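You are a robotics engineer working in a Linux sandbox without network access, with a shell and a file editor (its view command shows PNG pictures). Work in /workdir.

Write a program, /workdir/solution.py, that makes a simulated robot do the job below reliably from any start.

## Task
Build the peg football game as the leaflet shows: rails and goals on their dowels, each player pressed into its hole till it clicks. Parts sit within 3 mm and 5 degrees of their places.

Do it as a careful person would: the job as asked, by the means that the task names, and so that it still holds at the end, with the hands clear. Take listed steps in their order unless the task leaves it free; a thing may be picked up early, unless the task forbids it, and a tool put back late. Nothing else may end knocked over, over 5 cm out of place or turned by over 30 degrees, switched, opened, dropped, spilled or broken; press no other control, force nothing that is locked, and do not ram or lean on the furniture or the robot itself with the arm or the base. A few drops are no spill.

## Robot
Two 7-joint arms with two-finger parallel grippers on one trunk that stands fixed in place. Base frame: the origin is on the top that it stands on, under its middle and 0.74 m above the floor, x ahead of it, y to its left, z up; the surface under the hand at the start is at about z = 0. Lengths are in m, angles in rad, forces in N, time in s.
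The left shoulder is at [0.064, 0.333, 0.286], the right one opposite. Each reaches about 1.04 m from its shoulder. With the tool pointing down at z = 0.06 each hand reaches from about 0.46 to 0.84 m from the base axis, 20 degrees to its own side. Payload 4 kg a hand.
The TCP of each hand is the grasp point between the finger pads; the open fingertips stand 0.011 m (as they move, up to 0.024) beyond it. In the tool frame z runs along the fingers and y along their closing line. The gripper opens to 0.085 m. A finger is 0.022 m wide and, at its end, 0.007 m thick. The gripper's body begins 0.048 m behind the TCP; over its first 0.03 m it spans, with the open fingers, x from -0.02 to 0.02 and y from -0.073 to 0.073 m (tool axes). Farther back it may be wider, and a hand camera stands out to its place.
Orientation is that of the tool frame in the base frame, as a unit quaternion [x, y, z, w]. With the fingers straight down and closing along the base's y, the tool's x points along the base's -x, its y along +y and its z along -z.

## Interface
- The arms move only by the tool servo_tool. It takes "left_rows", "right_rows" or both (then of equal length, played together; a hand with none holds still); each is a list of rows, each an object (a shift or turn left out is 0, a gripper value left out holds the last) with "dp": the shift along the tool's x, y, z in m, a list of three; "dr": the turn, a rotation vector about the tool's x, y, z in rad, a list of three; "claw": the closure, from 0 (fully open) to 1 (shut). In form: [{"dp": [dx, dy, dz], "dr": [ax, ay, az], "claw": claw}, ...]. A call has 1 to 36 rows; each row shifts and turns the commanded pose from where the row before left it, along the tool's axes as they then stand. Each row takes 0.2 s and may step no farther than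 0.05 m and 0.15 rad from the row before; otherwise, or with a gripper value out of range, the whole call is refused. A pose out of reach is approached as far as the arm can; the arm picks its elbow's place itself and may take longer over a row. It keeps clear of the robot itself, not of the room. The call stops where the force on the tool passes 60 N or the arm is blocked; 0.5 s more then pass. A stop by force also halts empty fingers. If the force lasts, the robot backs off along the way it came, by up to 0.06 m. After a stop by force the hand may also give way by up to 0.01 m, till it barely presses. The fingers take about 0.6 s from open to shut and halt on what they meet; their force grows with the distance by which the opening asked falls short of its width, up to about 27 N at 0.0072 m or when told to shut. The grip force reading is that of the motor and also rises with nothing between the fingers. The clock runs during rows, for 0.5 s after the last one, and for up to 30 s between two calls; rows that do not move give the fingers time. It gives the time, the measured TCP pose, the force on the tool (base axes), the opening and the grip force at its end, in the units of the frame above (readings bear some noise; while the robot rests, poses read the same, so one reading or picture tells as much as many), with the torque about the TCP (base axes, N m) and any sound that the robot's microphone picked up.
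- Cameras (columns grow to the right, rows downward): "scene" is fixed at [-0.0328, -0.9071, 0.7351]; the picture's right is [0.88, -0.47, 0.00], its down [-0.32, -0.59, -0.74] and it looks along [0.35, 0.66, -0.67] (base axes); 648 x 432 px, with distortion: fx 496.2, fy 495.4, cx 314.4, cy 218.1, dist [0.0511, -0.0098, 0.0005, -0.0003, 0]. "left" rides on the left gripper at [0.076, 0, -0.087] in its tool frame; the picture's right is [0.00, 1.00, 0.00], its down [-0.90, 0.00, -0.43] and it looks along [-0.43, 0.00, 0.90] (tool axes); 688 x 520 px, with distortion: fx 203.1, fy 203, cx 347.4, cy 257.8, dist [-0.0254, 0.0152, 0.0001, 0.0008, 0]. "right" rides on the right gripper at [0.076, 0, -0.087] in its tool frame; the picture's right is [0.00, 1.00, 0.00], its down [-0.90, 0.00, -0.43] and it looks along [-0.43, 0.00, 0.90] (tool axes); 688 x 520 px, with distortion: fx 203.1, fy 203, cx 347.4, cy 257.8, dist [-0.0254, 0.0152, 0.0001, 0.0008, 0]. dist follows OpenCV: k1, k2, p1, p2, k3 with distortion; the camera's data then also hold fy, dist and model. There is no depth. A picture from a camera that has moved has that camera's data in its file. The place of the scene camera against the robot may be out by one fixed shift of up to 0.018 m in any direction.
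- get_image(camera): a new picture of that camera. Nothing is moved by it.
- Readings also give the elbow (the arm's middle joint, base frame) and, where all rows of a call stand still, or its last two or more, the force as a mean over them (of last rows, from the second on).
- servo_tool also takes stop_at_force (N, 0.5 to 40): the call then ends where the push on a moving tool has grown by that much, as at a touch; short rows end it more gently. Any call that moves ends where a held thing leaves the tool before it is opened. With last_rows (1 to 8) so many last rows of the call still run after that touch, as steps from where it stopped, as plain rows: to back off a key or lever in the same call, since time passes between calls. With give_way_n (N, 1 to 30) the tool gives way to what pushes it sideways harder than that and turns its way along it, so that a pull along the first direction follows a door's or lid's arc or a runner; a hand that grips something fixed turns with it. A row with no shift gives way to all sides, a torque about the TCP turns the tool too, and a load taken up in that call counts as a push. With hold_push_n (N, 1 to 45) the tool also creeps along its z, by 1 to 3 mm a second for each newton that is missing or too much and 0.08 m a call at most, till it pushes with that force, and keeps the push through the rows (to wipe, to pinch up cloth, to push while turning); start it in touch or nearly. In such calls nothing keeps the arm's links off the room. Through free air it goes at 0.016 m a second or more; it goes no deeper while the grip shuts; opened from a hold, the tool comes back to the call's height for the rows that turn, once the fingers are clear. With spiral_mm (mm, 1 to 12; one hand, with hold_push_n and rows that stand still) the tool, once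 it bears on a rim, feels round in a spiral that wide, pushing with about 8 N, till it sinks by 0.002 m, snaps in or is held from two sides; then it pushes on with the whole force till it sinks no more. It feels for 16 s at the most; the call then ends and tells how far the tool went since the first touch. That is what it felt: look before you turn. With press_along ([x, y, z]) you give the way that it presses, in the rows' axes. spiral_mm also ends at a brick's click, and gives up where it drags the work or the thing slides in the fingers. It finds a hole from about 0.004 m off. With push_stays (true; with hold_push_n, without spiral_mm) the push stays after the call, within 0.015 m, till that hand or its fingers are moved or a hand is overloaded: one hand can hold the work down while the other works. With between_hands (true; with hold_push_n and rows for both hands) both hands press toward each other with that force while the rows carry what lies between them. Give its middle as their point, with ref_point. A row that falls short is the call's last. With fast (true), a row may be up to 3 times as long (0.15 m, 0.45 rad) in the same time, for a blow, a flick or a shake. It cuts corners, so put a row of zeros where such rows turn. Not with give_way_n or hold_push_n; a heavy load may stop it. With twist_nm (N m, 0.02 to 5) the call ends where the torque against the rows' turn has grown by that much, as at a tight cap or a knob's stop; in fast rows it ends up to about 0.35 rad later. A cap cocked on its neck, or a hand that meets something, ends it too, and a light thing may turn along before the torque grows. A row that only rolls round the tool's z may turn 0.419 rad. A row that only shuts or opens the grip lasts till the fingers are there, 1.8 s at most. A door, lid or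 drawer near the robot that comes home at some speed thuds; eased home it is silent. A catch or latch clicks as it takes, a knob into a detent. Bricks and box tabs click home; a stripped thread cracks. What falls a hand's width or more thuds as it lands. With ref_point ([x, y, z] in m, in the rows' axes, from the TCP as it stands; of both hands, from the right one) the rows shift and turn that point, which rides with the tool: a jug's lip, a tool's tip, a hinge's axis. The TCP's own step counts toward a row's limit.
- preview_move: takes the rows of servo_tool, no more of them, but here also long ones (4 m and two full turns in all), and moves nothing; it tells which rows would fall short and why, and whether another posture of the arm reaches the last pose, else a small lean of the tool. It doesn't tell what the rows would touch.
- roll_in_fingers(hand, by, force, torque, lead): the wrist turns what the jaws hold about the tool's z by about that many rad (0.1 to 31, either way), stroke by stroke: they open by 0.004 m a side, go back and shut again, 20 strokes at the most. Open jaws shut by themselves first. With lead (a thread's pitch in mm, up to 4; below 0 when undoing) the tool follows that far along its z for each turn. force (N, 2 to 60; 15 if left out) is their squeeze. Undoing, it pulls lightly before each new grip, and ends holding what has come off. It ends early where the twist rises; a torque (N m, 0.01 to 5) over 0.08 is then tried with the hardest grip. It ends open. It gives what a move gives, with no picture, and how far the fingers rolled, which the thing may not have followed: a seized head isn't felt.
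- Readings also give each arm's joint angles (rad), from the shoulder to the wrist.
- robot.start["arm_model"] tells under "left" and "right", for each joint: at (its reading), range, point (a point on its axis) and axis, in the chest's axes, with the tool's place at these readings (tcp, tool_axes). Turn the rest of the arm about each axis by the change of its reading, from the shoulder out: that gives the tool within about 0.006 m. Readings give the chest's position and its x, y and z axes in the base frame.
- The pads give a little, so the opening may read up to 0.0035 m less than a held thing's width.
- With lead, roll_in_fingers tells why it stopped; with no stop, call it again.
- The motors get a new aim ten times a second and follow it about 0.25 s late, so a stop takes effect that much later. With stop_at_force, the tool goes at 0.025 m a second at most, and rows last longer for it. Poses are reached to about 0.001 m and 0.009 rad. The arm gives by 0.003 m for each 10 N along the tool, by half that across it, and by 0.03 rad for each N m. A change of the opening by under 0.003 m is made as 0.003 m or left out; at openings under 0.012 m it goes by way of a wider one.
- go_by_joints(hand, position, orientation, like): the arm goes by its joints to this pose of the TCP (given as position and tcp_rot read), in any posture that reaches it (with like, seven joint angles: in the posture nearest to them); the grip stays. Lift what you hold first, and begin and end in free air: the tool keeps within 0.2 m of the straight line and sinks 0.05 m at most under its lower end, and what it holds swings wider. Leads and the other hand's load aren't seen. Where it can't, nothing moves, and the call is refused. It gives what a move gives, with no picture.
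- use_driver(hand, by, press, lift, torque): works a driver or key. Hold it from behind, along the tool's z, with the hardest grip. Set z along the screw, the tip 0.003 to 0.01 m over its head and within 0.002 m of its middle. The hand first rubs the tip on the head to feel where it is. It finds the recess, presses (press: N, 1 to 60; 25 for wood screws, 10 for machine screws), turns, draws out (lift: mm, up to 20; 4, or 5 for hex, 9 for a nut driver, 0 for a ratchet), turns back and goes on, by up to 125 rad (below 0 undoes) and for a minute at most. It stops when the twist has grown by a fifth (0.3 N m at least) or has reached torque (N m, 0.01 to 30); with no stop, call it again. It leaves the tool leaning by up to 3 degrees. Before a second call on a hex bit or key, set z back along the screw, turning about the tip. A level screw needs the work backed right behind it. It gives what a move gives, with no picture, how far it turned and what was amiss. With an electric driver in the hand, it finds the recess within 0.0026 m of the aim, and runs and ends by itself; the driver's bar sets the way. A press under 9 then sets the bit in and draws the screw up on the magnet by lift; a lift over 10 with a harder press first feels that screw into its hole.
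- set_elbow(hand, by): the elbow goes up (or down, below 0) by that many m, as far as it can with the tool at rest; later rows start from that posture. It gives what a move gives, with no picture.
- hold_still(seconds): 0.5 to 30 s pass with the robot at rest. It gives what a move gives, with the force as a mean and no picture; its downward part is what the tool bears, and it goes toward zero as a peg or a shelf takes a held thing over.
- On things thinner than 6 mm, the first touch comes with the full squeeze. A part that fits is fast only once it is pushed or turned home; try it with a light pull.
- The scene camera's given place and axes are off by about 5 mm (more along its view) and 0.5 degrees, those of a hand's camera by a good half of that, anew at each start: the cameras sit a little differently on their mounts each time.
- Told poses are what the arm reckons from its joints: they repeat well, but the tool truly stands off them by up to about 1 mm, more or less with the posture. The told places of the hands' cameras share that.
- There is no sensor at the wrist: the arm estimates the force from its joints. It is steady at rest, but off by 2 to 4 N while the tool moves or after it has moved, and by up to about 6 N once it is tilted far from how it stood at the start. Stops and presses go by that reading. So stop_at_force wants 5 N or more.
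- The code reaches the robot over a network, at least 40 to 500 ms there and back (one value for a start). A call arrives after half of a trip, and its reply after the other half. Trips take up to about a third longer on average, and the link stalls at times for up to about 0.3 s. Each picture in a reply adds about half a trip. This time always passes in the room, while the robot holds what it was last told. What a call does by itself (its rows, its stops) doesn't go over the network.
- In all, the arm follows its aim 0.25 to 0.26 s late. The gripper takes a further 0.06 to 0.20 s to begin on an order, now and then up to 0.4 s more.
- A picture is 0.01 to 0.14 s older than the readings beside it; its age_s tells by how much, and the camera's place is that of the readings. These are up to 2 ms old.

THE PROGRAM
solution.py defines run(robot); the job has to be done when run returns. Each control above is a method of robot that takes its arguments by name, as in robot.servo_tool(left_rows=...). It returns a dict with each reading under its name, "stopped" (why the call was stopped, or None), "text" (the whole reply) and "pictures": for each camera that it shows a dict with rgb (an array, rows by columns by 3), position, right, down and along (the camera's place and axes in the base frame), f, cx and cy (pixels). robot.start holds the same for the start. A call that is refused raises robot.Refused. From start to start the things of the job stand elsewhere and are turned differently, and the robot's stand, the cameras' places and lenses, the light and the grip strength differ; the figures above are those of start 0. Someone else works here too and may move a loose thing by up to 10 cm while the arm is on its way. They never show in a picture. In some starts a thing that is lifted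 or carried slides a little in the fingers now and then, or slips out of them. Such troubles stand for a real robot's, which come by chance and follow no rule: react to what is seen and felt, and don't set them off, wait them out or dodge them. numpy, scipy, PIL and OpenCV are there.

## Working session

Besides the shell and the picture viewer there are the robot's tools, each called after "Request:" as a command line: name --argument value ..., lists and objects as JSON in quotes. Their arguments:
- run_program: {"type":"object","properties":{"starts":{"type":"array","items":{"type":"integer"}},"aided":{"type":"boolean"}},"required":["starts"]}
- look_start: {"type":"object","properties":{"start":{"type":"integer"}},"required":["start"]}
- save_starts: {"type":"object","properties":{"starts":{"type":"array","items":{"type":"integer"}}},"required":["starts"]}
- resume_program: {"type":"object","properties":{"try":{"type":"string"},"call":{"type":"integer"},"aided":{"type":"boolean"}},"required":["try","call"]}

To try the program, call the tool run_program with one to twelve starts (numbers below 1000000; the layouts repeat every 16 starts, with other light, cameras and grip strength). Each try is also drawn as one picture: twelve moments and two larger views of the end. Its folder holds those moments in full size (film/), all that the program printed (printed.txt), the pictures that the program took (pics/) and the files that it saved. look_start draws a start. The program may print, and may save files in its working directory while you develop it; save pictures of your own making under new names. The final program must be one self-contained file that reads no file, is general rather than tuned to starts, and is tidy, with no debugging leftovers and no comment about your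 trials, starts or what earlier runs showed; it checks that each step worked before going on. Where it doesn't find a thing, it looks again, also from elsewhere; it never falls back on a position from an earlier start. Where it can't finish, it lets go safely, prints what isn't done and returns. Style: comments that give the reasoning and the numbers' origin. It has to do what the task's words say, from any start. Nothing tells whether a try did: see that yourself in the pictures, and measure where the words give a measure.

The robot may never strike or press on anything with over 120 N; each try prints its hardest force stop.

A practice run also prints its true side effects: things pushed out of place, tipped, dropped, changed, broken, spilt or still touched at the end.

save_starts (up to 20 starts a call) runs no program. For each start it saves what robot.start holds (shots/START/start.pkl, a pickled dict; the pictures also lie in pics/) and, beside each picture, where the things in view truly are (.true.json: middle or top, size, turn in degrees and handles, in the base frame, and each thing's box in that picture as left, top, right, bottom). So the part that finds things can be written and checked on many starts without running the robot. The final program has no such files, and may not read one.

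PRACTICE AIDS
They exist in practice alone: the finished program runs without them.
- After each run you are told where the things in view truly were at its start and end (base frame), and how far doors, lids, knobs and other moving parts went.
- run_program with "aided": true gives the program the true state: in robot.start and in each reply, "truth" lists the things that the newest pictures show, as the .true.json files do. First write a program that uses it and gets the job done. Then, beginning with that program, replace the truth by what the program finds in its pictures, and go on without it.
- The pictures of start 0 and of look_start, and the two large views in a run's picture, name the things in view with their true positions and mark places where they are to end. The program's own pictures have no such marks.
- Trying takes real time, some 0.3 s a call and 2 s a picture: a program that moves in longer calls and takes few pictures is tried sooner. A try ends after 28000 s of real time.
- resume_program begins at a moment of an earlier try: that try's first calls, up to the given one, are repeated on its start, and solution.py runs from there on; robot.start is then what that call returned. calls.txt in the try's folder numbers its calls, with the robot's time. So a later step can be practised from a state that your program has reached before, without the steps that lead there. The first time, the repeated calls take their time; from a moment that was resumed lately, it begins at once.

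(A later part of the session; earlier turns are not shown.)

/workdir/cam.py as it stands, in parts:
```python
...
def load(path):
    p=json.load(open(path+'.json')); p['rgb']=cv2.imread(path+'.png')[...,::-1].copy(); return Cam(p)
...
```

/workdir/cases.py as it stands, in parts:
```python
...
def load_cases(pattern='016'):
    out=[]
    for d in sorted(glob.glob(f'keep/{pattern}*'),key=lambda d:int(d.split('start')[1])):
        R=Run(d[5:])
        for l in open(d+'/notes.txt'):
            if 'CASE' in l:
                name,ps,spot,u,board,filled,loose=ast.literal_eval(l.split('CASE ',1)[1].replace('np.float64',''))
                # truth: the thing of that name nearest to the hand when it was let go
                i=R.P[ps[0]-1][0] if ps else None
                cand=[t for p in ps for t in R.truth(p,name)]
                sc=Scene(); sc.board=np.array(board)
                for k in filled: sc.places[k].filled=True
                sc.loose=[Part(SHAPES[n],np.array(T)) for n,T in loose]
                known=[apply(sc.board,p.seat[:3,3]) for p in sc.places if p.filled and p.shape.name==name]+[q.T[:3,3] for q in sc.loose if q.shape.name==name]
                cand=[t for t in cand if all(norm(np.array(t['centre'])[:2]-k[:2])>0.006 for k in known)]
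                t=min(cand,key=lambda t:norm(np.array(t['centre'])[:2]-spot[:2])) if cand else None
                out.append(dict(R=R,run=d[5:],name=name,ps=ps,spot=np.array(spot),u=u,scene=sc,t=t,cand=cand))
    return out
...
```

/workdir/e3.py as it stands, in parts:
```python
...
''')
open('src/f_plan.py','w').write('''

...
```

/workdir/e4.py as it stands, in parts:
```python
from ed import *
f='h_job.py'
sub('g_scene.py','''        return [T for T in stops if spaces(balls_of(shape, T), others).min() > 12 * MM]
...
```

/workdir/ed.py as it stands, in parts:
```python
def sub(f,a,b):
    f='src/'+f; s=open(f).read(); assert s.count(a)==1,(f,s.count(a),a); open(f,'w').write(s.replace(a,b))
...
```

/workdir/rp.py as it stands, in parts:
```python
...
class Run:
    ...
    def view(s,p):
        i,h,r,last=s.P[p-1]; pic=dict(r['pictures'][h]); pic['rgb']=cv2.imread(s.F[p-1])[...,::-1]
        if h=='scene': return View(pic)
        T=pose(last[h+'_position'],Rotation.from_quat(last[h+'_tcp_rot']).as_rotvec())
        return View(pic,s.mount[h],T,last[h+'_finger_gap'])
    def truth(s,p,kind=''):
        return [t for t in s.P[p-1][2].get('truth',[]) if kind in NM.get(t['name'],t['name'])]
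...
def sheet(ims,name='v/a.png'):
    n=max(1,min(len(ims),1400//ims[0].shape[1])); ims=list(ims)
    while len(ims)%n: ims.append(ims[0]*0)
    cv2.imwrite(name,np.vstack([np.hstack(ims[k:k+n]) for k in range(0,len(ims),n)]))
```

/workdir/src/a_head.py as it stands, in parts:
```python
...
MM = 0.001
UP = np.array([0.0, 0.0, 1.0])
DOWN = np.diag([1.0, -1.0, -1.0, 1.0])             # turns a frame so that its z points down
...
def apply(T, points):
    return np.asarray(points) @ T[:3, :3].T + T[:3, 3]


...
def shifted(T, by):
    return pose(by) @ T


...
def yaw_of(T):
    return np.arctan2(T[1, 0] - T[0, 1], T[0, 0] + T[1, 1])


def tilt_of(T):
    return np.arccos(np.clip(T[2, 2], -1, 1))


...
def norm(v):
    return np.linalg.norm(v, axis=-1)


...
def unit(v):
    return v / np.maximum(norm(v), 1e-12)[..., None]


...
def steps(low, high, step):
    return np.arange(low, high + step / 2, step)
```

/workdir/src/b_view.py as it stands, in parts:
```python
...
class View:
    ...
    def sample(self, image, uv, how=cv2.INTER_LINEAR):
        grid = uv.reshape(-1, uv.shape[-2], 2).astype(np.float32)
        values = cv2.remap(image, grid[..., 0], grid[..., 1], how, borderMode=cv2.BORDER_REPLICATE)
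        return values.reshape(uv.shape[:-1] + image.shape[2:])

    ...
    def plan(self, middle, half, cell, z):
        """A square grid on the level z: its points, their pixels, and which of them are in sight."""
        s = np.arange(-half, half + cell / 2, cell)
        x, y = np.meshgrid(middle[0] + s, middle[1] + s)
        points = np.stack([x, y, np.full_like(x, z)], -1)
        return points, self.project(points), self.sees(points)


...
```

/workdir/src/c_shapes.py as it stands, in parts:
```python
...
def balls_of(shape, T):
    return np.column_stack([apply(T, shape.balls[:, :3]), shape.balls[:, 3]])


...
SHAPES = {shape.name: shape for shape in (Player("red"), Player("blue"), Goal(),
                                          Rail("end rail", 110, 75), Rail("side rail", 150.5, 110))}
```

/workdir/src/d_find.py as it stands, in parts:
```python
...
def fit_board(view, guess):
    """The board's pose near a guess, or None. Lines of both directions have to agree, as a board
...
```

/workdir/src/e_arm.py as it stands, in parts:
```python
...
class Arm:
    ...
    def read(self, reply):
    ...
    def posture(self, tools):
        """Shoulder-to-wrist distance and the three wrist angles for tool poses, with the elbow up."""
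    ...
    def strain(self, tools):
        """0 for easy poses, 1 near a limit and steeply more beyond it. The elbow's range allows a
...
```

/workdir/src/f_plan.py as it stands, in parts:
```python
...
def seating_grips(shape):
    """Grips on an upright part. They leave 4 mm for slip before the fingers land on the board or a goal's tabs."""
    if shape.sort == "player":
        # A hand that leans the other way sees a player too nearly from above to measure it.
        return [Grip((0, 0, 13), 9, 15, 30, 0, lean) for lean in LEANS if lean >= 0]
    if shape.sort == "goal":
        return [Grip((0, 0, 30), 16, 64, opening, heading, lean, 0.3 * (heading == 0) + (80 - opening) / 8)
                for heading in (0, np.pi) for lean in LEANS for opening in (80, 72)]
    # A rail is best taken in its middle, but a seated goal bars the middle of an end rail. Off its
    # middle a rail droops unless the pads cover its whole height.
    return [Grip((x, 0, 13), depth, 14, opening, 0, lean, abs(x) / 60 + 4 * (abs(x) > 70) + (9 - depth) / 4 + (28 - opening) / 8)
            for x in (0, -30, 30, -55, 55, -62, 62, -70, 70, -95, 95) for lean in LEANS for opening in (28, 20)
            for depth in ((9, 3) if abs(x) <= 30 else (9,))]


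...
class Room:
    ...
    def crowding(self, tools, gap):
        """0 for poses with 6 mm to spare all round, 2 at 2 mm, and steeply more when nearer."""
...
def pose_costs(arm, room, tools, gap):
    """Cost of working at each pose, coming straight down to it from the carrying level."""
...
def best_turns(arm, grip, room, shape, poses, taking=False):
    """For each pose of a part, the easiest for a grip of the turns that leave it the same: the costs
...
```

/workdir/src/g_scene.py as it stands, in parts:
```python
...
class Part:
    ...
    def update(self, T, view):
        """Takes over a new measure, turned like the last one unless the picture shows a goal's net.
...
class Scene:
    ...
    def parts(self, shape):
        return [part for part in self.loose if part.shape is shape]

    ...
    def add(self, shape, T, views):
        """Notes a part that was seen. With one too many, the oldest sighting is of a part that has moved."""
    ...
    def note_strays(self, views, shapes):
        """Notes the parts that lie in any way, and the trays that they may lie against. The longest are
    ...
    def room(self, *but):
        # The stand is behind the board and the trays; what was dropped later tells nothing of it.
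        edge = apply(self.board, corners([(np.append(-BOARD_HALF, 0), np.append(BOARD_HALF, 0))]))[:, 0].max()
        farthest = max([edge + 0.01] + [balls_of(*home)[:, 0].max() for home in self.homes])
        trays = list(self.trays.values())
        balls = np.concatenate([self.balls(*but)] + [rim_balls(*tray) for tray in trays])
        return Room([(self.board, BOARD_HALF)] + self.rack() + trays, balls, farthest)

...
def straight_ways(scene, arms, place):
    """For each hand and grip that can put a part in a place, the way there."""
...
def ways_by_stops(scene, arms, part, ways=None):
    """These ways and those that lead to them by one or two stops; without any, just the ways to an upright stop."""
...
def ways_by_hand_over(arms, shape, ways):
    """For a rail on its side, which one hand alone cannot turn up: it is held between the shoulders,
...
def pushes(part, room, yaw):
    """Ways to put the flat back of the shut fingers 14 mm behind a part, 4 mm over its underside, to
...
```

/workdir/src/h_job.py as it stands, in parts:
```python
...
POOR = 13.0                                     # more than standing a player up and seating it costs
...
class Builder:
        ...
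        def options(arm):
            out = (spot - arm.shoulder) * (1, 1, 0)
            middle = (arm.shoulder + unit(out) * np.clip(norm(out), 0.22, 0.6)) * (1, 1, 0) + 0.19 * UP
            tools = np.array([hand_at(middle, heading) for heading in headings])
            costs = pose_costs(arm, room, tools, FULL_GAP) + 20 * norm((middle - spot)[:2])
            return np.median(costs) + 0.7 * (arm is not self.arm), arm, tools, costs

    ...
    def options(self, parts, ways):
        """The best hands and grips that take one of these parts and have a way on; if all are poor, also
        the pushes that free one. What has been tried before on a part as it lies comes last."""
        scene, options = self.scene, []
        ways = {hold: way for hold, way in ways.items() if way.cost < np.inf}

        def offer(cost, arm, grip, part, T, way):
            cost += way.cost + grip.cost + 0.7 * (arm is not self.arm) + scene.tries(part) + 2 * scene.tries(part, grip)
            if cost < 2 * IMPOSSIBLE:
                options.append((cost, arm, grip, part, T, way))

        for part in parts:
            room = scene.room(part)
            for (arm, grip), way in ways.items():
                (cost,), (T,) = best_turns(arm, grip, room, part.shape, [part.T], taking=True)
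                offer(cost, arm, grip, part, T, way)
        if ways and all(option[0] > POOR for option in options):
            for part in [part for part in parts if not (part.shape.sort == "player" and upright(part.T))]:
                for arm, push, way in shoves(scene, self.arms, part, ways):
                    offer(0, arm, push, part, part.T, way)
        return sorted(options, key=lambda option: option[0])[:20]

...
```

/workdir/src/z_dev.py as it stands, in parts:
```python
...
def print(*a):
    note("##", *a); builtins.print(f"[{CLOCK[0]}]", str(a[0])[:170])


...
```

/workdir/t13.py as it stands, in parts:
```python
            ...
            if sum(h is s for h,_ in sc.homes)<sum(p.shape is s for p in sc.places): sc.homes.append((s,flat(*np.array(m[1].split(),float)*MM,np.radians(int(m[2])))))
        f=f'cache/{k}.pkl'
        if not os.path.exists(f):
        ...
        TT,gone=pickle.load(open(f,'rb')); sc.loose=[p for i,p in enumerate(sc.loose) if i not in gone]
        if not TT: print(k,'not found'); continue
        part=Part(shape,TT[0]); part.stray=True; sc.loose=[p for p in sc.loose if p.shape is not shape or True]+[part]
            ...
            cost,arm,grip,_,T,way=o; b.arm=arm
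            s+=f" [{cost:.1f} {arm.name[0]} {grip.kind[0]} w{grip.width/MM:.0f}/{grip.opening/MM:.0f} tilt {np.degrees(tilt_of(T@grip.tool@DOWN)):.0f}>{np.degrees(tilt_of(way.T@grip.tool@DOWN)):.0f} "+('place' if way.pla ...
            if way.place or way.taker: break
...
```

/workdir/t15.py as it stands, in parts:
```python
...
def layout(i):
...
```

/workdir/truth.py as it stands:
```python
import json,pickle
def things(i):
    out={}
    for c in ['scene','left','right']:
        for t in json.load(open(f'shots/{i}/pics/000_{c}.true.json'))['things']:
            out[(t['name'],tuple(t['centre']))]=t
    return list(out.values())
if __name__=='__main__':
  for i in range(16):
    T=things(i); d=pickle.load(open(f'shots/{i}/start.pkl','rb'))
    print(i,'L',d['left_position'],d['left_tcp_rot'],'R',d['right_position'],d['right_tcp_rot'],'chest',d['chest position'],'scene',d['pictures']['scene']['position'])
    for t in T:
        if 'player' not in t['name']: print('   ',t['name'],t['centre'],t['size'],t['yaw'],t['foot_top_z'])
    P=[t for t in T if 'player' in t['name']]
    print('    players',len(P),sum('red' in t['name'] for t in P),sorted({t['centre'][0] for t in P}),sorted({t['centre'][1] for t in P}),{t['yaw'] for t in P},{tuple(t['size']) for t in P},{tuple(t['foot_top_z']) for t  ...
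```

```bash
cd /workdir && cat > x11.py <<'E'
exec(open('t15.py').read().split("if __name__")[0])
b=layout(int(sys.argv[1])); sc=b.scene
for p in sc.places[:14]:
    sc.loose.remove(sc.parts(p.shape)[0]); p.filled=True
print('board',sc.board[:3,3],np.degrees(yaw_of(sc.board)),'farthest',sc.room().farthest)
for p in sc.places[14:16]:
    print(p.name,(sc.board@p.seat)[:3,3]); seen=set()
    for cost,arm,grip,part,T,way in b.options(sc.parts(p.shape),straight_ways(sc,b.arms,p)):
        tool=way.T@grip.tool; room=sc.room(p)
        print('  ',round(cost,1),arm.name,grip.kind[0],grip.opening,'grip',round(grip.cost,1),'way',round(way.cost,1),'strain',round(float(arm.strain(tool)),1),'crowd',room.crowding(tool[None],grip.opening).round(1),'tilt',round(np.degrees(tilt_of(tool@DOWN))),tool[:3,3].round(3),np.round(arm.posture(tool),2))
        seen.add(1)
        if cost>16: break
    if p is sc.places[14]:
      W=straight_ways(sc,b.arms,p)
      for (arm,grip),way in sorted(W.items(),key=lambda kv:kv[1].cost+kv[0][1].cost)[:8]: print('     way',arm.name,grip.kind[0],grip.opening,round(grip.cost,1),round(way.cost,1))
E
python3 x11.py 3 | cut -c1-200 | head -36
```

```text
board [ 0.28 -0.21  0.02] -87.0 farthest 0.459205454648405
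the end rail at (-158, 0) mm on the board [ 0.27 -0.06  0.02]
   9.0 right (-95, 0, 13) 0.02 grip 6.6 way 0.6 strain 0.0 crowd [0.] tilt 20 [ 0.38 -0.05  0.05] [ 0.51  0.21  1.03 -2.73]
   9.6 left (-95, 0, 13) 0.02 grip 6.6 way 0.5 strain 0.0 crowd [0.] tilt 20 [ 0.38 -0.05  0.05] [ 0.57 -0.27  1.12  2.51]
   9.9 right (-95, 0, 13) 0.028 grip 5.6 way 1.0 strain 0.1 crowd [0.] tilt 30 [ 0.38 -0.05  0.05] [ 0.55  0.25  1.26 -2.78]
   10.5 left (-95, 0, 13) 0.028 grip 5.6 way 0.8 strain 0.0 crowd [0.] tilt 30 [ 0.38 -0.05  0.05] [ 0.6  -0.35  1.33  2.58]
   10.5 right (-95, 0, 13) 0.028 grip 5.6 way 0.6 strain 0.0 crowd [0.] tilt 20 [ 0.38 -0.05  0.05] [ 0.51  0.21  1.03 -2.73]
   10.8 right (95, 0, 13) 0.02 grip 6.6 way 0.3 strain 0.0 crowd [0.2] tilt 15 [ 0.37 -0.05  0.05] [0.49 0.18 0.91 0.45]
   10.8 right (-95, 0, 13) 0.02 grip 6.6 way 1.0 strain 0.1 crowd [0.] tilt 30 [ 0.38 -0.05  0.05] [ 0.55  0.25  1.26 -2.78]
   11.1 left (-95, 0, 13) 0.028 grip 5.6 way 0.5 strain 0.0 crowd [0.] tilt 20 [ 0.38 -0.05  0.05] [ 0.57 -0.27  1.12  2.51]
   11.4 left (-95, 0, 13) 0.02 grip 6.6 way 0.8 strain 0.0 crowd [0.] tilt 30 [ 0.38 -0.05  0.05] [ 0.6  -0.35  1.33  2.58]
   11.5 left (95, 0, 13) 0.02 grip 6.6 way 0.3 strain 0.0 crowd [0.2] tilt 15 [ 0.37 -0.05  0.05] [ 0.55 -0.22  1.01 -0.68]
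   11.7 right (-95, 0, 13) 0.02 grip 6.6 way 0.6 strain 0.0 crowd [0.] tilt 20 [ 0.38 -0.05  0.05] [ 0.51  0.21  1.03 -2.73]
   11.7 right (-62, 0, 13) 0.02 grip 2.0 way 0.1 strain 0.0 crowd [0.] tilt 8 [ 0.21 -0.06  0.05] [0.34 0.23 0.49 0.68]
   11.7 right (-62, 0, 13) 0.02 grip 2.0 way 0.1 strain 0.0 crowd [0.] tilt 8 [ 0.21 -0.06  0.05] [0.34 0.23 0.49 0.68]
   11.7 right (62, 0, 13) 0.02 grip 2.0 way 0.1 strain 0.0 crowd [0.1] tilt 0 [ 0.34 -0.05  0.05] [ 0.4  -0.    0.51  0.73]
   11.7 right (62, 0, 13) 0.02 grip 2.0 way 0.1 strain 0.0 crowd [0.1] tilt 0 [ 0.34 -0.05  0.05] [ 0.4  -0.    0.51  0.73]
   11.7 right (-62, 0, 13) 0.02 grip 2.0 way 0.1 strain 0.0 crowd [0.1] tilt 0 [ 0.21 -0.06  0.05] [ 0.32 -0.    0.35  1.  ]
   11.8 right (-62, 0, 13) 0.02 grip 2.0 way 0.1 strain 0.0 crowd [0.1] tilt 0 [ 0.21 -0.06  0.05] [ 0.32 -0.    0.35  1.  ]
   11.8 right (70, 0, 13) 0.02 grip 2.2 way 0.0 strain 0.0 crowd [0.] tilt 0 [ 0.34 -0.05  0.05] [0.4  0.   0.52 0.72]
   11.8 right (70, 0, 13) 0.02 grip 2.2 way 0.0 strain 0.0 crowd [0.] tilt 0 [ 0.34 -0.05  0.05] [0.4  0.   0.52 0.72]
   11.8 right (-70, 0, 13) 0.02 grip 2.2 way 0.0 strain 0.0 crowd [0.] tilt 0 [ 0.2  -0.06  0.05] [ 0.32 -0.    0.34  1.03]
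     way right (-62, 0, 13) 0.028 1.0 0.1
     way left (-62, 0, 13) 0.028 1.0 0.1
     way right (62, 0, 13) 0.028 1.0 0.1
     way right (62, 0, 13) 0.028 1.0 0.1
     way left (62, 0, 13) 0.028 1.0 0.1
     way right (-62, 0, 13) 0.028 1.0 0.1
     way left (62, 0, 13) 0.028 1.0 0.1
     way left (-62, 0, 13) 0.028 1.0 0.1
the end rail at (158, 0) mm on the board [ 0.29 -0.37  0.02]
   11.7 right (62, 0, 13) 0.02 grip 2.0 way 0.1 strain 0.0 crowd [0.1] tilt 0 [ 0.35 -0.37  0.05] [ 0.3   0.    0.32 -0.18]
   11.7 right (62, 0, 13) 0.02 grip 2.0 way 0.1 strain 0.0 crowd [0.1] tilt 0 [ 0.35 -0.37  0.05] [ 0.3   0.    0.32 -0.18]
   11.7 right (70, 0, 13) 0.02 grip 2.2 way 0.0 strain 0.0 crowd [0.] tilt 0 [ 0.36 -0.37  0.05] [ 0.31  0.    0.33 -0.18]
   11.7 right (70, 0, 13) 0.02 grip 2.2 way 0.0 strain 0.0 crowd [0.] tilt 0 [ 0.36 -0.37  0.05] [ 0.31  0.    0.33 -0.18]
   11.8 right (70, 0, 13) 0.02 grip 2.2 way 0.0 strain 0.0 crowd [0.] tilt 8 [ 0.36 -0.37  0.05] [ 0.36 -0.04  0.56 -0.12]
```

```bash
cd /workdir && python3 - <<'E'
from ed import *
sub('f_plan.py','4 * (abs(x) > 70)','8 * (abs(x) > 70)')
sub('h_job.py','''        if ways and all(option[0] > POOR for option in options):''','''        # A part that was laid out is known more exactly, so a tight grip on it is less of a risk.
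        if ways and all(option[0] > POOR * (1 if option[3].stray else 1.8) for option in options):''')
E
cat > t10.py <<'E'
exec(open('cases.py').read().split("if __name__")[0])
import time,os
cv2.setNumThreads(1)
C=load_cases(); MID={'player':11.5,'goal':20,'rail':10}
N=[]; os.makedirs('cache',exist_ok=True)
note=lambda *a:N.append(a)
for k,c in enumerate(C):
    if k%2==int(sys.argv[1]) and (len(sys.argv)<3 or sys.argv[2] in c['name']):
        shape=SHAPES[c['name']]; V=[c['R'].view(p) for p in c['ps']]; t0=time.time(); sc=c['scene']
        TT=[t for p in c['ps'] for t in c['R'].truth(p,c['name'])]
        def d(T):
            m=apply(T,(0,0,MID[shape.sort]*MM)); t=min(TT,key=lambda t:norm(m-t['centre']),default=None)
            return (99,0,0) if t is None else (round(norm(m-t['centre'])/MM,1),t['tilt'],round(np.degrees(tilt_of(T))))
        old=list(sc.loose); sc.missing=lambda s:2; N.clear(); sc.note_strays(V,[shape])
        S=[p.T for p in sc.loose if p.stray]
        pickle.dump((S,[i for i,p in enumerate(old) if p not in sc.loose],sc.trays),open(f'cache/{k}.pkl','wb'))
        print(k,c['name'],f'{time.time()-t0:.0f}s',[n[2:4] for n in N if n[0]=='fallen?'],[d(T) for T in S],'forgot',[(n[1],n[3]) for n in N if n[0]=='forgot'],flush=True)
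E
rm -rf cache; (python3 t10.py 0 > v/o1.txt 2>&1 & python3 t10.py 1 > v/o2.txt 2>&1; wait); sort -n v/o1.txt v/o2.txt | sed 's/forgot \[\]//; s/np.float64//g; s/, /,/g'
```

```text
Still running in the background as job /tmp/bash_jobs.1000/b30ce850414b (pid 10374).
```

```bash
cd /workdir && sort -n v/o1.txt v/o2.txt | sed 's/forgot \[\]//; s/np.float64//g; s/, /,/g'; top -bn1 | head -12
```

```text
0 red player 7s [(0.76,201),(0.46,170)] [(0.8,90,90)] 
1 blue player 6s [(0.79,201),(0.51,194)] [(0.8,90,90)] 
2 blue player 6s [(0.8,201),(0.74,201)] [(104.7,0,90),(0.9,0,1)] 
3 goal 26s [(0.92,427),()] [(0.7,0,0)] 
4 end rail 54s [(0.97,348),(0.99,349)] [(99,0,0),(99,0,0)] 
5 side rail 66s [(0.98,434),(0.82,304)] [(99,0,0),(99,0,0)] 
6 red player 6s [(0.76,201),(0.44,170)] [(1.2,1,0)] 
7 blue player 7s [(0.88,201),(0.48,201)] [(1.2,90,90)] 
8 blue player 6s [(0.76,201),()] [(2.2,2,1)] 
9 goal 25s [(0.86,433),()] [(0.9,0,0)] 
10 end rail 39s [(0.99,350),()] [(1.4,0,0)] 
11 end rail 48s [(0.94,350),(0.65,402)] [(2.0,90,89)] 
12 side rail 79s [(0.91,365),(0.58,377)] [(1.1,91,87)] 
13 side rail 70s [(0.97,263),(0.9,407)] [(1.4,91,88),(0.6,96,84)] 
14 red player 6s [(0.82,201),()] [(0.5,90,90)] 
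15 blue player 7s [(0.88,201),(0.42,170)] [(0.8,90,90)] 
16 blue player 6s [(0.88,201),(0.87,201)] [(1.9,90,90),(1.1,90,90)] 
17 goal 27s [(0.79,540),()] [(1.0,37,36)] 
18 goal 29s [(0.9,518),()] [(1.3,90,95)] 
19 end rail 31s [(0.99,350),()] [(0.8,0,0)] 
20 side rail 71s [(0.9,432),()] [(1.0,99,81)] 
21 side rail 69s [(0.96,434),(0.88,382)] [(1.4,0,1),(1.5,99,72)] 
22 red player 6s [(0.84,170),()] [(1.7,0,1)] 
23 blue player 6s [(0.73,201),(0.48,170)] [(1.3,0,1)] 
24 blue player 6s [(0.78,201),(0.72,170)] [(1.8,1,0),(4.8,0,0)] 
25 goal 27s [(0.9,411),(0.88,493)] [(0.2,0,0),(1.0,107,110)] 
26 end rail 32s [(0.92,350),()] [(1.3,179,3)] 
27 side rail 40s [(0.65,582)] [] 
28 side rail 82s [(0.97,434),(0.95,431)] [(1.1,0,1),(1.1,11,11)] 
29 red player 6s [(0.81,201),()] [(1.7,90,90)] 
30 blue player 6s [(0.77,201),(0.5,170)] [(0.5,90,90)] 
31 blue player 6s [(0.75,201),(0.78,201)] [(106.3,90,0),(1.0,90,90)] 
32 goal 29s [(0.83,490),(0.58,346)] [(0.6,180,179)] 
33 goal 25s [(0.91,429),()] [(1.1,0,0)] 
34 end rail 28s [(0.99,352),()] [(0.8,0,1)] 
35 side rail 73s [(0.95,434),(0.68,421)] [(0.9,90,87)] 
36 side rail 76s [(0.87,399),(0.91,440)] [(0.8,90,89),(1.2,93,88)] 
37 red player 6s [(0.89,170),(0.46,170)] [(1.2,0,1)] 
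38 blue player 7s [(0.85,170),(0.91,201)] [(55.8,0,1),(0.7,90,90)] forgot [('blue player',[0.39,0.31,0.48]),('blue player',[0.52,0.11,0.3])]
39 blue player 6s [(0.88,201),(0.88,201)] [(0.9,90,90),(0.6,90,90)] 
40 goal 28s [(0.87,444),()] [(1.8,69,70)] 
41 end rail 41s [(0.9,350),()] [(1.3,90,89)] 
42 end rail 45s [(0.88,348),()] [(1.6,0,1)] 
43 side rail 66s [(0.98,432),()] [(1.6,2,3)] 
44 side rail 80s [(0.94,404),(0.96,370)] [(2.5,20,13),(1.6,2,8)] 
45 red player 7s [(0.86,201),()] [(0.4,90,90)] 
46 blue player 7s [(0.94,201),(0.54,170)] [(0.2,90,90)] 
47 blue player 6s [(0.89,201),(0.85,170)] [(1.1,90,90),(35.8,90,1)] 
48 goal 30s [(0.88,397),()] [(2.1,0,1)] 
49 goal 24s [(0.88,432),()] [(0.8,0,1)] 
50 end rail 34s [(0.99,350),()] [(0.5,0,1)] 
51 side rail 76s [(0.98,434),(0.68,415)] [(0.7,0,1)] 
52 side rail 75s [(0.98,387),()] [(1.3,0,2)] 
53 red player 6s [(0.87,201),(0.51,201)] [(1.3,90,90)] 
54 blue player 6s [(0.86,170),(0.81,201)] [(54.5,0,1),(0.9,90,90)] forgot [('blue player',[0.34,0.42])]
55 blue player 6s [(0.74,201),(0.75,201)] [(1.3,90,90),(1.2,1,1)] 
56 goal 28s [(0.89,424),(0.6,443)] [(0.3,6,6)] 
57 end rail 38s [(1.0,350),()] [(0.8,0,1)] 
58 side rail 73s [(0.85,420),(0.74,343)] [(1.0,90,89)] 
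59 side rail 50s [(0.93,434),(0.91,257)] [(1.7,0,0),(1.2,90,89)] 
60 red player 6s [(0.79,201),()] [(0.3,90,90)] 
61 blue player 6s [(0.8,201),()] [(0.9,90,90)] 
62 goal 29s [(0.93,418),()] [(0.5,5,6)] 
63 end rail 33s [(0.93,352),()] [(1.7,90,89)] 
64 end rail 47s [(0.86,457),(0.87,168)] [(1.1,52,53),(2.0,90,87)] 
65 side rail 39s [(0.68,434)] [] 
66 side rail 69s [(0.98,434),(0.83,404)] [(0.7,0,0),(1.4,39,38)] 
67 red player 6s [(0.91,201),(0.74,201)] [(1.7,90,90),(2.0,0,1)] forgot [('red player',[0.45,0.34,0.24])]
68 blue player 7s [(0.73,201),()] [(1.8,0,1)] 
69 blue player 6s [(0.94,201),(0.81,170)] [(50.3,0,90),(1.2,0,1)] 
70 goal 27s [(0.92,420),()] [(1.0,0,0)] 
71 end rail 40s [(0.87,366),()] [(1.2,90,86)] 
72 end rail 53s [(0.99,352),(0.8,328)] [(1.5,0,0),(2.0,90,89)] 
73 side rail 69s [(0.93,434),(0.68,420)] [(1.1,8,8)] 
74 side rail 62s [(0.98,436),(0.78,240)] [(1.0,0,0)] 
75 red player 7s [(0.93,201),()] [(1.2,90,90)] 
76 blue player 7s [(0.89,201),()] [(0.4,90,90)] 
77 blue player 6s [(0.84,192),(0.54,201)] [(1.7,90,90)] 
78 goal 28s [(0.87,464),()] [(2.9,90,98)] 
79 goal 24s [(0.83,420),()] [(1.0,0,0)] 
81 side rail 60s [(0.98,436),(0.83,316)] [(0.6,2,2),(182.5,2,7)] 
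83 red player 6s [(0.79,201),()] [(0.7,90,91)] 
85 goal 26s [(0.88,436),(0.38,212)] [(0.8,0,0)] 
87 end rail 45s [(0.9,356),()] [(0.9,90,89)] 
89 side rail 63s [(0.97,434),(0.83,297)] [(1.4,0,1),(176.7,100,89)] 
top - 06:27:36 up 19:38,  0 users,  load average: 1.87, 2.06, 1.78
Tasks: 84 total, 2 running, 82 sleep, 0 d-sleep, 0 stopped, 0 zombie
%Cpu(s): 54.8 us,  7.1 sy,  0.0 ni, 35.7 id,  2.4 wa,  0.0 hi,  0.0 si,  0.0 st 
MiB Mem :   3984.7 total,   3188.9 free,    611.7 used,    447.1 buff/cache     
MiB Swap:      0.0 total,      0.0 free,      0.0 used.   3373.0 avail Mem 

  PID USER      PR  NI    VIRT    RES    SHR S  %CPU  %MEM     TIME+ COMMAND
10380 agent     20   0  700976 305840  57048 R  99.0   7.5  21:27.75 python3.13
  656 root      20   0   21604  15208   5568 S  24.8   0.4  28:50.80 python3.13
    1 root      10 -10   66712  14084  10140 S   0.0   0.3   4:09.79 process_a+
    2 root      20   0       0      0      0 S   0.0   0.0   0:00.01 kthreadd
    3 root      20   0       0      0      0 S   0.0   0.0   0:00.00 pool_work+
```

```bash
cd /workdir; sort -n v/o1.txt v/o2.txt | tail -10 | sed 's/forgot \[\]//; s/np.float64//g; s/, /,/g' | grep -E '^(80|82|84|86|88) '; cat > x12.py <<'E'
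exec(open('cases.py').read().split("if __name__")[0])
C=load_cases(); ims=[]
for k in map(int,sys.argv[1:]):
    c=C[k]; shape=SHAPES[c['name']]; sc=c['scene']; V=[c['R'].view(p) for p in c['ps']]
    print(k,c['run'],c['ps'],c['spot'],{(tuple(t['centre']),t['yaw'],t['tilt']) for t in c['cand']},[(p.shape.name,p.T[:3,3]) for p in sc.loose])
    for v in V: ims.append(cv2.resize(np.uint8(v.rgb[...,::-1]),None,fx=0.67,fy=0.67,interpolation=cv2.INTER_AREA))
    ims+= [ims[0]*0]*(3-len(V))
sheet(ims)
E
python3 x12.py 27 65
```

```text
80 end rail 40s [(0.93,350),()] [(2.3,4,3)] 
82 side rail 73s [(0.99,343),(0.95,393)] [(2.4,2,2),(1.8,11,10)] 
84 blue player 5s [(0.83,201),()] [(1.1,90,90)] 
86 end rail 32s [(0.89,358),()] [(1.5,90,86)] 
88 side rail 52s [(0.88,434),(0.69,268)] [(1.0,100,82)] 
27 016_start3 [101, 102, 103] [0.29 0.07 0.1 ] {((0.288, 0.067, 0.049), -13.0, 11)} [('side rail', array([0.31, 0.17, 0.  ]))]
65 016_start9 [100, 101, 102] [ 0.3  -0.05  0.1 ] {((0.299, -0.033, 0.02), -9.0, 39)} [('side rail', array([0.33, 0.18, 0.01]))]
```

View /workdir/v/a.png

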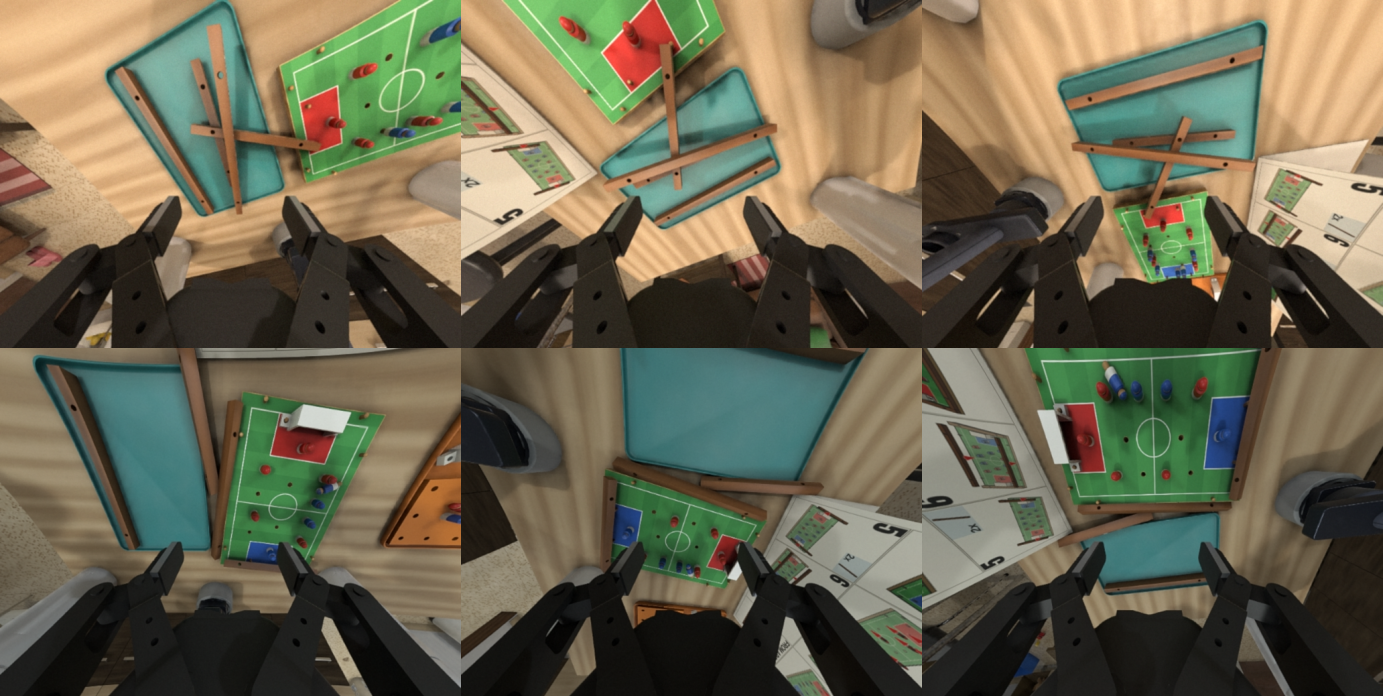

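```bash
cd /workdir && cat > x8.py <<'E'
exec(open('t15.py').read().split("if __name__")[0])
N=[]; note=lambda *a:N.append(a)
for run,ps,lay in (('017_start0',(137,138,139),0),('017_start3',(157,158,159),3)):
    R=Run(run); V=[R.view(p) for p in ps]; shape=SHAPES['end rail']; b=layout(lay); sc=b.scene
    TT={(t['name'],tuple(t['centre']),t['yaw'],t['tilt']) for p in ps for t in R.truth(p,'rail')}; print(TT)
    sc.board=fit_board(V[0],sc.board)
    for p in sc.places[:14]: p.filled=True
    sc.loose=[p for p in sc.loose if p.shape.sort=='rail' and any(norm(p.T[:2,3]-t[1][:2])<0.01 for t in TT)]
    for p in sc.places[14:16]: p.filled=any(norm((sc.board@p.seat)[:2,3]-t[1][:2])<0.003 and t[3]<3 for t in TT)
    print([p.shape.name for p in sc.loose],[p.filled for p in sc.places[14:16]]); N.clear()
    sc.note_strays(V,[shape]); print(*N,sep='\n')
E
python3 - <<'E'
s=open('/workdir/t13.py').read()
a=s.index("        f=f'cache/{k}.pkl'"); z=s.index("        if not TT: print")
s=s[:a]+"        TT,gone,sc.trays=pickle.load(open(f'cache/{k}.pkl','rb')); sc.loose=[p for i,p in enumerate(sc.loose) if i not in gone]\n"+s[z:]
s=s.replace("""            s+=f" [{cost:.1f}""","""            if grip.width==0:
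                m=way.T[:3,3]-part.T[:3,3]; s+=f" [{cost:.1f} {arm.name[0]} SHOVE {(m[:2]/MM).round()} tilt {np.degrees(tilt_of(T@grip.tool@DOWN)):.0f}]"; part.T=shifted(part.T,m-15*MM*unit(m)); continue
            s+=f" [{cost:.1f}""")
open('/workdir/t13.py','w').write(s)
E
(python3 x8.py > v/o1.txt 2>&1 & timeout 560 python3 t13.py player > v/o2.txt 2>&1; wait); cat v/o1.txt; sed 's/\. / /g; s/\.\]/]/g; s/  */ /g; s/ gone 0//; s/ player//' v/o2.txt | cut -c1-230
```

```text
{('short end rail', (0.295, -0.062, 0.036), 8.0, 52), ('short end rail', (0.347, -0.362, 0.031), 8.0, 0), ('long side rail', (0.33, 0.134, 0.014), 0.0, 0), ('long side rail', (0.33, 0.182, 0.014), 0.0, 0)}
['side rail', 'side rail'] [True, False]
('fallen?', 'end rail', 0.86, 457, array([293.71, -53.88,  31.57]), 8, 56)
('tray', 'orange', array([ 362., -470.]), array([231., 120.]), 8.1)
('tray', 'teal', array([330., 108.]), array([218., 320.]), 90.0)
{('short end rail', (0.317, 0.025, 0.014), 3.0, 0), ('short end rail', (0.279, -0.057, 0.042), -178.0, 0), ('long side rail', (0.312, 0.126, 0.014), 3.0, 0), ('long side rail', (0.31, 0.174, 0.014), 3.0, 0)}
['end rail', 'side rail', 'side rail'] [False, False]
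('fallen?', 'end rail', 0.9, 348, array([279.06, -56.82,  32.6 ]), 1, 0)
('tray', 'orange', array([ 252., -425.]), array([265., 120.]), 34.7)
('tray', 'teal', array([314., 100.]), array([324., 218.]), 2.5)
0 red [ 359 -494 12] tilt 90: NO PLAN (other place) 5s
1 blue [ 294 -242 30] tilt 90: [8.1 r (0, 0, 10) w15/28 tilt 45>45 up] [0.0 r (0, 0, 13) w15/30 tilt 0>0 place] 6s
2 blue [ 276 -392 8] tilt 90: NO PLAN 5s
6 red [ 320 -158 48] tilt 0: [0.0 r (0, 0, 13) w15/30 tilt 0>0 place] 3s
7 blue [ 327 -483 23] tilt 90: [11.5 r (0, 0, 10) w15/28 tilt 0>0 lying] [7.5 r (0, 0, 10) w15/28 tilt 45>45 up] [0.1 r (0, 0, 13) w15/30 tilt 8>8 place] 10s
8 blue [ 262 -175 48] tilt 1: [0.1 r (0, 0, 13) w15/30 tilt 8>8 place] 3s
14 red [ 307 -381 8] tilt 90: [14.4 r SHOVE [105 1] tilt 15] [9.5 l (0, 0, 10) w15/28 tilt 35>55 up] [0.0 l (0, 0, 13) w15/30 tilt 0>0 place] 11s
15 blue [ 342 -252 30] tilt 90: [13.3 r SHOVE [ 9 44] tilt 0] [7.4 r (0, 0, 10) w15/28 tilt 45>45 up] [0.1 r (0, 0, 13) w15/30 tilt 8>8 place] 14s
16 blue [ 312 -386 9] tilt 90: [20.1 r SHOVE [120 1] tilt 15] [15.1 l (0, 0, 10) w15/21 tilt 20>20 lying] [8.1 r (0, 0, 10) w15/28 tilt 45>45 up] [0.1 r (0, 0, 13) w15/30 tilt 8>8 place] 17s
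22 red [ 268 -496 42] tilt 1: [0.0 r (0, 0, 13) w15/30 tilt 1>0 place] 3s
23 blue [ 306 -296 48] tilt 1: [0.1 r (0, 0, 13) w15/30 tilt 8>8 place] 3s
24 blue [ 228 -197 49] tilt 0: [0.1 r (0, 0, 13) w15/30 tilt 8>8 place] 3s
29 red [ 306 -384 8] tilt 90: [31.3 l SHOVE [-105 -6] tilt 15] [23.2 l (0, 0, 16) w15/28 tilt 63>27 up] [0.0 l (0, 0, 13) w15/30 tilt 0>0 place] 10s
30 blue [ 294 -382 8] tilt 90: [40.2 r SHOVE [-135 -8] tilt 30] [20.9 l (0, 0, 16) w15/28 tilt 55>35 up] [0.0 l (0, 0, 13) w15/30 tilt 0>0 place] 11s
31 blue [ 260 -484 32] tilt 0: [0.1 r (0, 0, 13) w15/30 tilt 8>8 place] 3s
37 red [ 335 -244 48] tilt 1: [0.3 r (0, 0, 13) w15/30 tilt 15>15 place] 4s
38 blue [ 317 -417 32] tilt 1 gone 2: [0.0 r (0, 0, 13) w15/30 tilt 1>0 place] 3s
39 blue [ 290 -432 23] tilt 90: [7.3 r (0, 0, 10) w15/28 tilt 45>45 up] [0.0 r (0, 0, 13) w15/30 tilt 0>0 place] 6s
45 red [ 270 -442 22] tilt 90: [14.8 r (0, 0, 10) w15/28 tilt 0>0 lying] [7.4 r (0, 0, 10) w15/28 tilt 45>45 up] [0.0 r (0, 0, 13) w15/30 tilt 0>0 place] 12s
46 blue [ 300 -455 22] tilt 90: [11.6 r (0, 0, 10) w15/28 tilt 0>0 lying] [7.4 r (0, 0, 10) w15/28 tilt 45>45 up] [0.1 r (0, 0, 13) w15/30 tilt 8>8 place] 9s
47 blue [ 296 -456 23] tilt 90: [8.4 r (0, 0, 10) w15/28 tilt 35>55 up] [0.1 r (0, 0, 13) w15/30 tilt 8>8 place] 5s
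53 red [ 295 -294 30] tilt 90: [12.2 r SHOVE [-2 30] tilt 30] [7.5 r (0, 0, 10) w15/28 tilt 45>45 up] [0.0 r (0, 0, 13) w15/30 tilt 0>0 place] 12s
54 blue [ 314 -432 32] tilt 1 gone 1: [0.0 r (0, 0, 13) w15/30 tilt 1>0 place] 3s
55 blue [ 351 -273 30] tilt 90: [9.9 l (0, 0, 10) w15/28 tilt 45>45 up] [0.0 l (0, 0, 13) w15/30 tilt 0>0 place] 6s
60 red [ 280 -483 22] tilt 90: [17.1 r SHOVE [ -7 -44] tilt 0] [11.3 r (0, 0, 10) w15/28 tilt 0>0 lying] [7.9 l (0, 0, 10) w15/28 tilt 45>45 up] [0.0 l (0, 0, 13) w15/30 tilt 0>0 place] 15s
61 blue [ 319 -223 29] tilt 90: [12.9 r SHOVE [-27 53] tilt 0] [7.4 r (0, 0, 10) w15/28 tilt 45>45 up] [0.0 r (0, 0, 13) w15/30 tilt 0>0 place] 11s
67 red [172 -44 30] tilt 90 gone 1: [7.3 r (0, 0, 10) w15/28 tilt 45>45 up] [0.0 r (0, 0, 13) w15/30 tilt 0>0 place] 5s
68 blue [ 260 -133 33] tilt 1: [0.0 r (0, 0, 13) w15/30 tilt 1>0 place] 3s
69 blue [ 243 -175 23] tilt 90: [8.4 r (0, 0, 10) w15/28 tilt 35>55 up] [0.0 r (0, 0, 13) w15/30 tilt 0>0 place] 6s
75 red [265 -67 8] tilt 90: [9.5 r (0, 0, 10) w15/21 tilt 35>55 up] [0.0 r (0, 0, 13) w15/30 tilt 0>0 place] 5s
76 blue [189 -88 8] tilt 90: [12.3 r SHOVE [-45 -1] tilt 15] [8.2 l (0, 0, 10) w15/28 tilt 45>45 up] [0.0 l (0, 0, 13) w15/30 tilt 0>0 place] 13s
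77 blue [191 -87 8] tilt 90: [11.9 r SHOVE [-45 -1] tilt 15] [8.1 l (0, 0, 10) w15/28 tilt 45>45 up] [0.3 l (0, 0, 13) w15/30 tilt 15>15 place] 13s
83 red [ 286 -511 23] tilt 91: [12.8 r (0, 0, 10) w15/21 tilt 1>0 lying] [7.3 r (0, 0, 10) w15/28 tilt 45>45 up] [0.0 r (0, 0, 13) w15/30 tilt 0>0 place] 9s
84 blue [ 291 -196 30] tilt 90: [11.5 r (0, 0, 10) w15/28 tilt 45>45 up] [0.1 r (0, 0, 13) w15/30 tilt 8>8 place] 6s
```

```bash
cd /workdir && cat > x13.py <<'E'
exec(open('cases.py').read().split("if __name__")[0])
C=load_cases(); ims=[]
for k in map(int,sys.argv[1:]):
    c=C[k]; sc=c['scene']; shape=SHAPES[c['name']]; V=[c['R'].view(p) for p in c['ps']]
    TT,gone,sc.trays=pickle.load(open(f'cache/{k}.pkl','rb')); T=TT[0]; m=apply(T,shape.height/2*UP)
    v=min(V,key=lambda v:norm((v.eye-m)[:2])); H=0.115 if shape.sort=='player' else 0.16; cell=H/230
    pts,uv,seen=v.plan(m,H,cell,m[2]); im=np.uint8(np.clip(255*(v.sample(v.rgb,uv)/255)**0.7,0,255))[...,::-1].copy()
    P=lambda p:tuple(np.int32((p[:2]-pts[0,0,:2])/cell).tolist())
    room=sc.room()
    for b in room.balls: cv2.circle(im,P(b),int(b[3]/cell),(255,255,255),1)
    for b in balls_of(shape,T): cv2.circle(im,P(b),int(b[3]/cell),(0,255,255),1)
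    for B,half in room.blocks: cv2.polylines(im,[np.int32([P(apply(B,(x*half[0],y*half[1],0))) for x,y in ((1,1),(1,-1),(-1,-1),(-1,1))])],True,(255,0,255),1)
    im=im[::-1].copy(); cv2.putText(im,f"{k} {(m/MM).round()}",(4,16),0,0.5,(0,255,255),1); ims.append(im)
sheet(ims)
E
python3 x13.py 0 2 29 30 16 14
```

```text
(no output)
```

View /workdir/v/a.png

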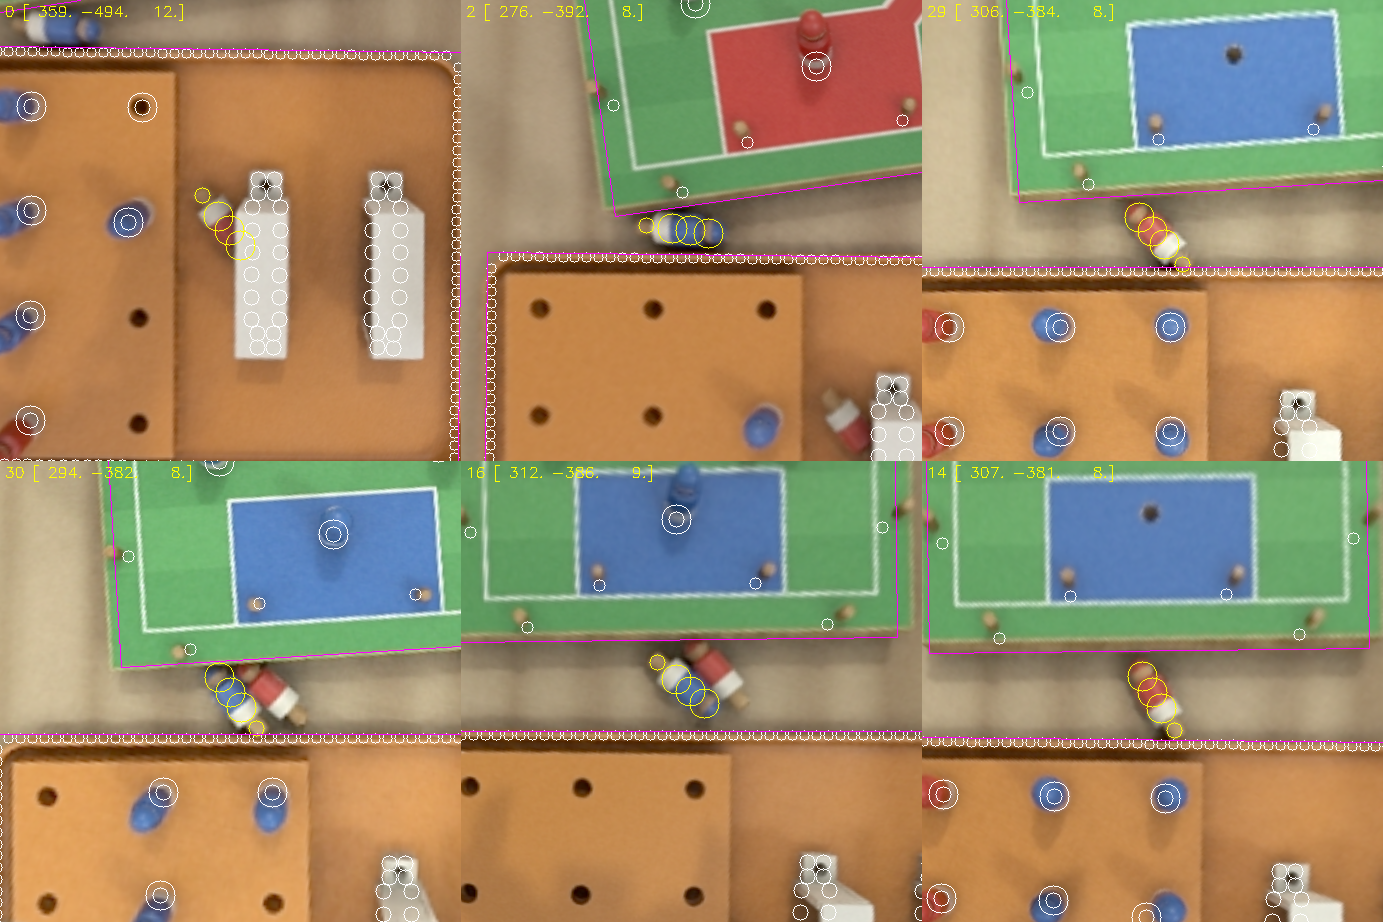

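```bash
cd /workdir && cat > x14.py <<'E'
exec(open('t13.py').read().split("        s=f\"{k}")[0]+'''
        straight=straight_ways(sc,b.arms,place); ways=ways_by_stops(sc,b.arms,part,straight)
        if shape.sort=='rail': ways.update(ways_by_hand_over(b.arms,shape,ways))
        ways={h:w for h,w in ways.items() if w.cost<np.inf}; room=sc.room(part); print(k,'farthest',room.farthest, part.middle)
        for d in (1,-1):
          ax=max(sc.board[:3,:2].T,key=lambda a:abs(a[0])); ax=ax*np.sign(ax[0])*d
          poses=[shifted(part.T,s*ax) for s in steps(0,165,15)*MM]
          A=np.array([best_turns(arm,grip,room,shape,poses,True)[0]+grip.cost+w.cost for (arm,grip),w in ways.items()]); print(d,'onward',A.min(0).round())
          P=pushes(part,room,np.arctan2(ax[1],ax[0]))
          for arm in b.arms:
            B=np.array([np.maximum.accumulate(pose_costs(arm,room,np.array(poses)@p.tool,0))+p.cost for p in P]); print('   ',arm.name,B.min(0).round())
''')
E
python3 x14.py player 29 30 2 16
```

```text
2 farthest 0.47656 [ 0.28 -0.39  0.01]
1 onward [inf inf inf inf inf inf inf inf inf inf inf inf]
    right [inf inf inf inf inf inf inf inf inf inf inf inf]
    left [20. 20. 29. 29. 29. 29. 29. 29. 29. 29. 29. 29.]
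-1 onward [inf inf inf inf inf inf 34. 20.  8.  8.  8.  9.]
    right [ 5. 11. inf inf inf inf inf inf inf inf inf inf]
    left [ 4.  6. inf inf inf inf inf inf inf inf inf inf]
16 farthest 0.459065454648405 [ 0.31 -0.39  0.01]
1 onward [inf inf inf inf inf inf inf 14. 15. 16. 20. 24.]
    right [1. 1. 1. 1. 1. 1. 1. 1. 1. 1. 2. 6.]
    left [0. 0. 0. 0. 0. 0. 0. 1. 1. 1. 4. 8.]
-1 onward [inf inf inf inf inf inf inf inf 36. 12.  8.  8.]
    right [0. 0. 0. 0. 0. 1. 3. 6. 8. 9. 9. 9.]
    left [0. 0. 0. 0. 0. 0. 0. 0. 4. 4. 5. 8.]
29 farthest 0.47666 [ 0.31 -0.38  0.01]
1 onward [inf inf inf inf inf inf inf inf inf inf 12. 15.]
    right [2. 2. 2. 2. 2. 2. 2. 2. 2. 2. 2. 4.]
    left [1. 1. 1. 1. 1. 1. 1. 1. 1. 2. 3. 6.]
-1 onward [inf inf inf inf inf inf 23. 21. 19. 17. 15. 12.]
    right [ 0.  0.  1.  1.  1.  2.  6. 15. inf inf inf inf]
    left [ 0.  0.  0.  0.  1.  1.  1.  2.  8. 13. 23. inf]
30 farthest 0.47666 [ 0.29 -0.38  0.01]
1 onward [inf inf inf inf inf inf inf inf inf inf 13. 14.]
    right [2. 2. 2. 2. 2. 2. 2. 2. 2. 2. 2. 2.]
    left [1. 1. 1. 1. 1. 1. 1. 1. 2. 2. 3. 4.]
-1 onward [inf inf inf inf inf inf 23. 23. 20. 18. 16. 14.]
    right [ 0.  0.  0.  0.  1.  4. 12. 15. 15. 15. 15. 15.]
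    left [ 1.  1.  1.  1.  1.  2.  3. 13. 19. 19. 31. inf]
```

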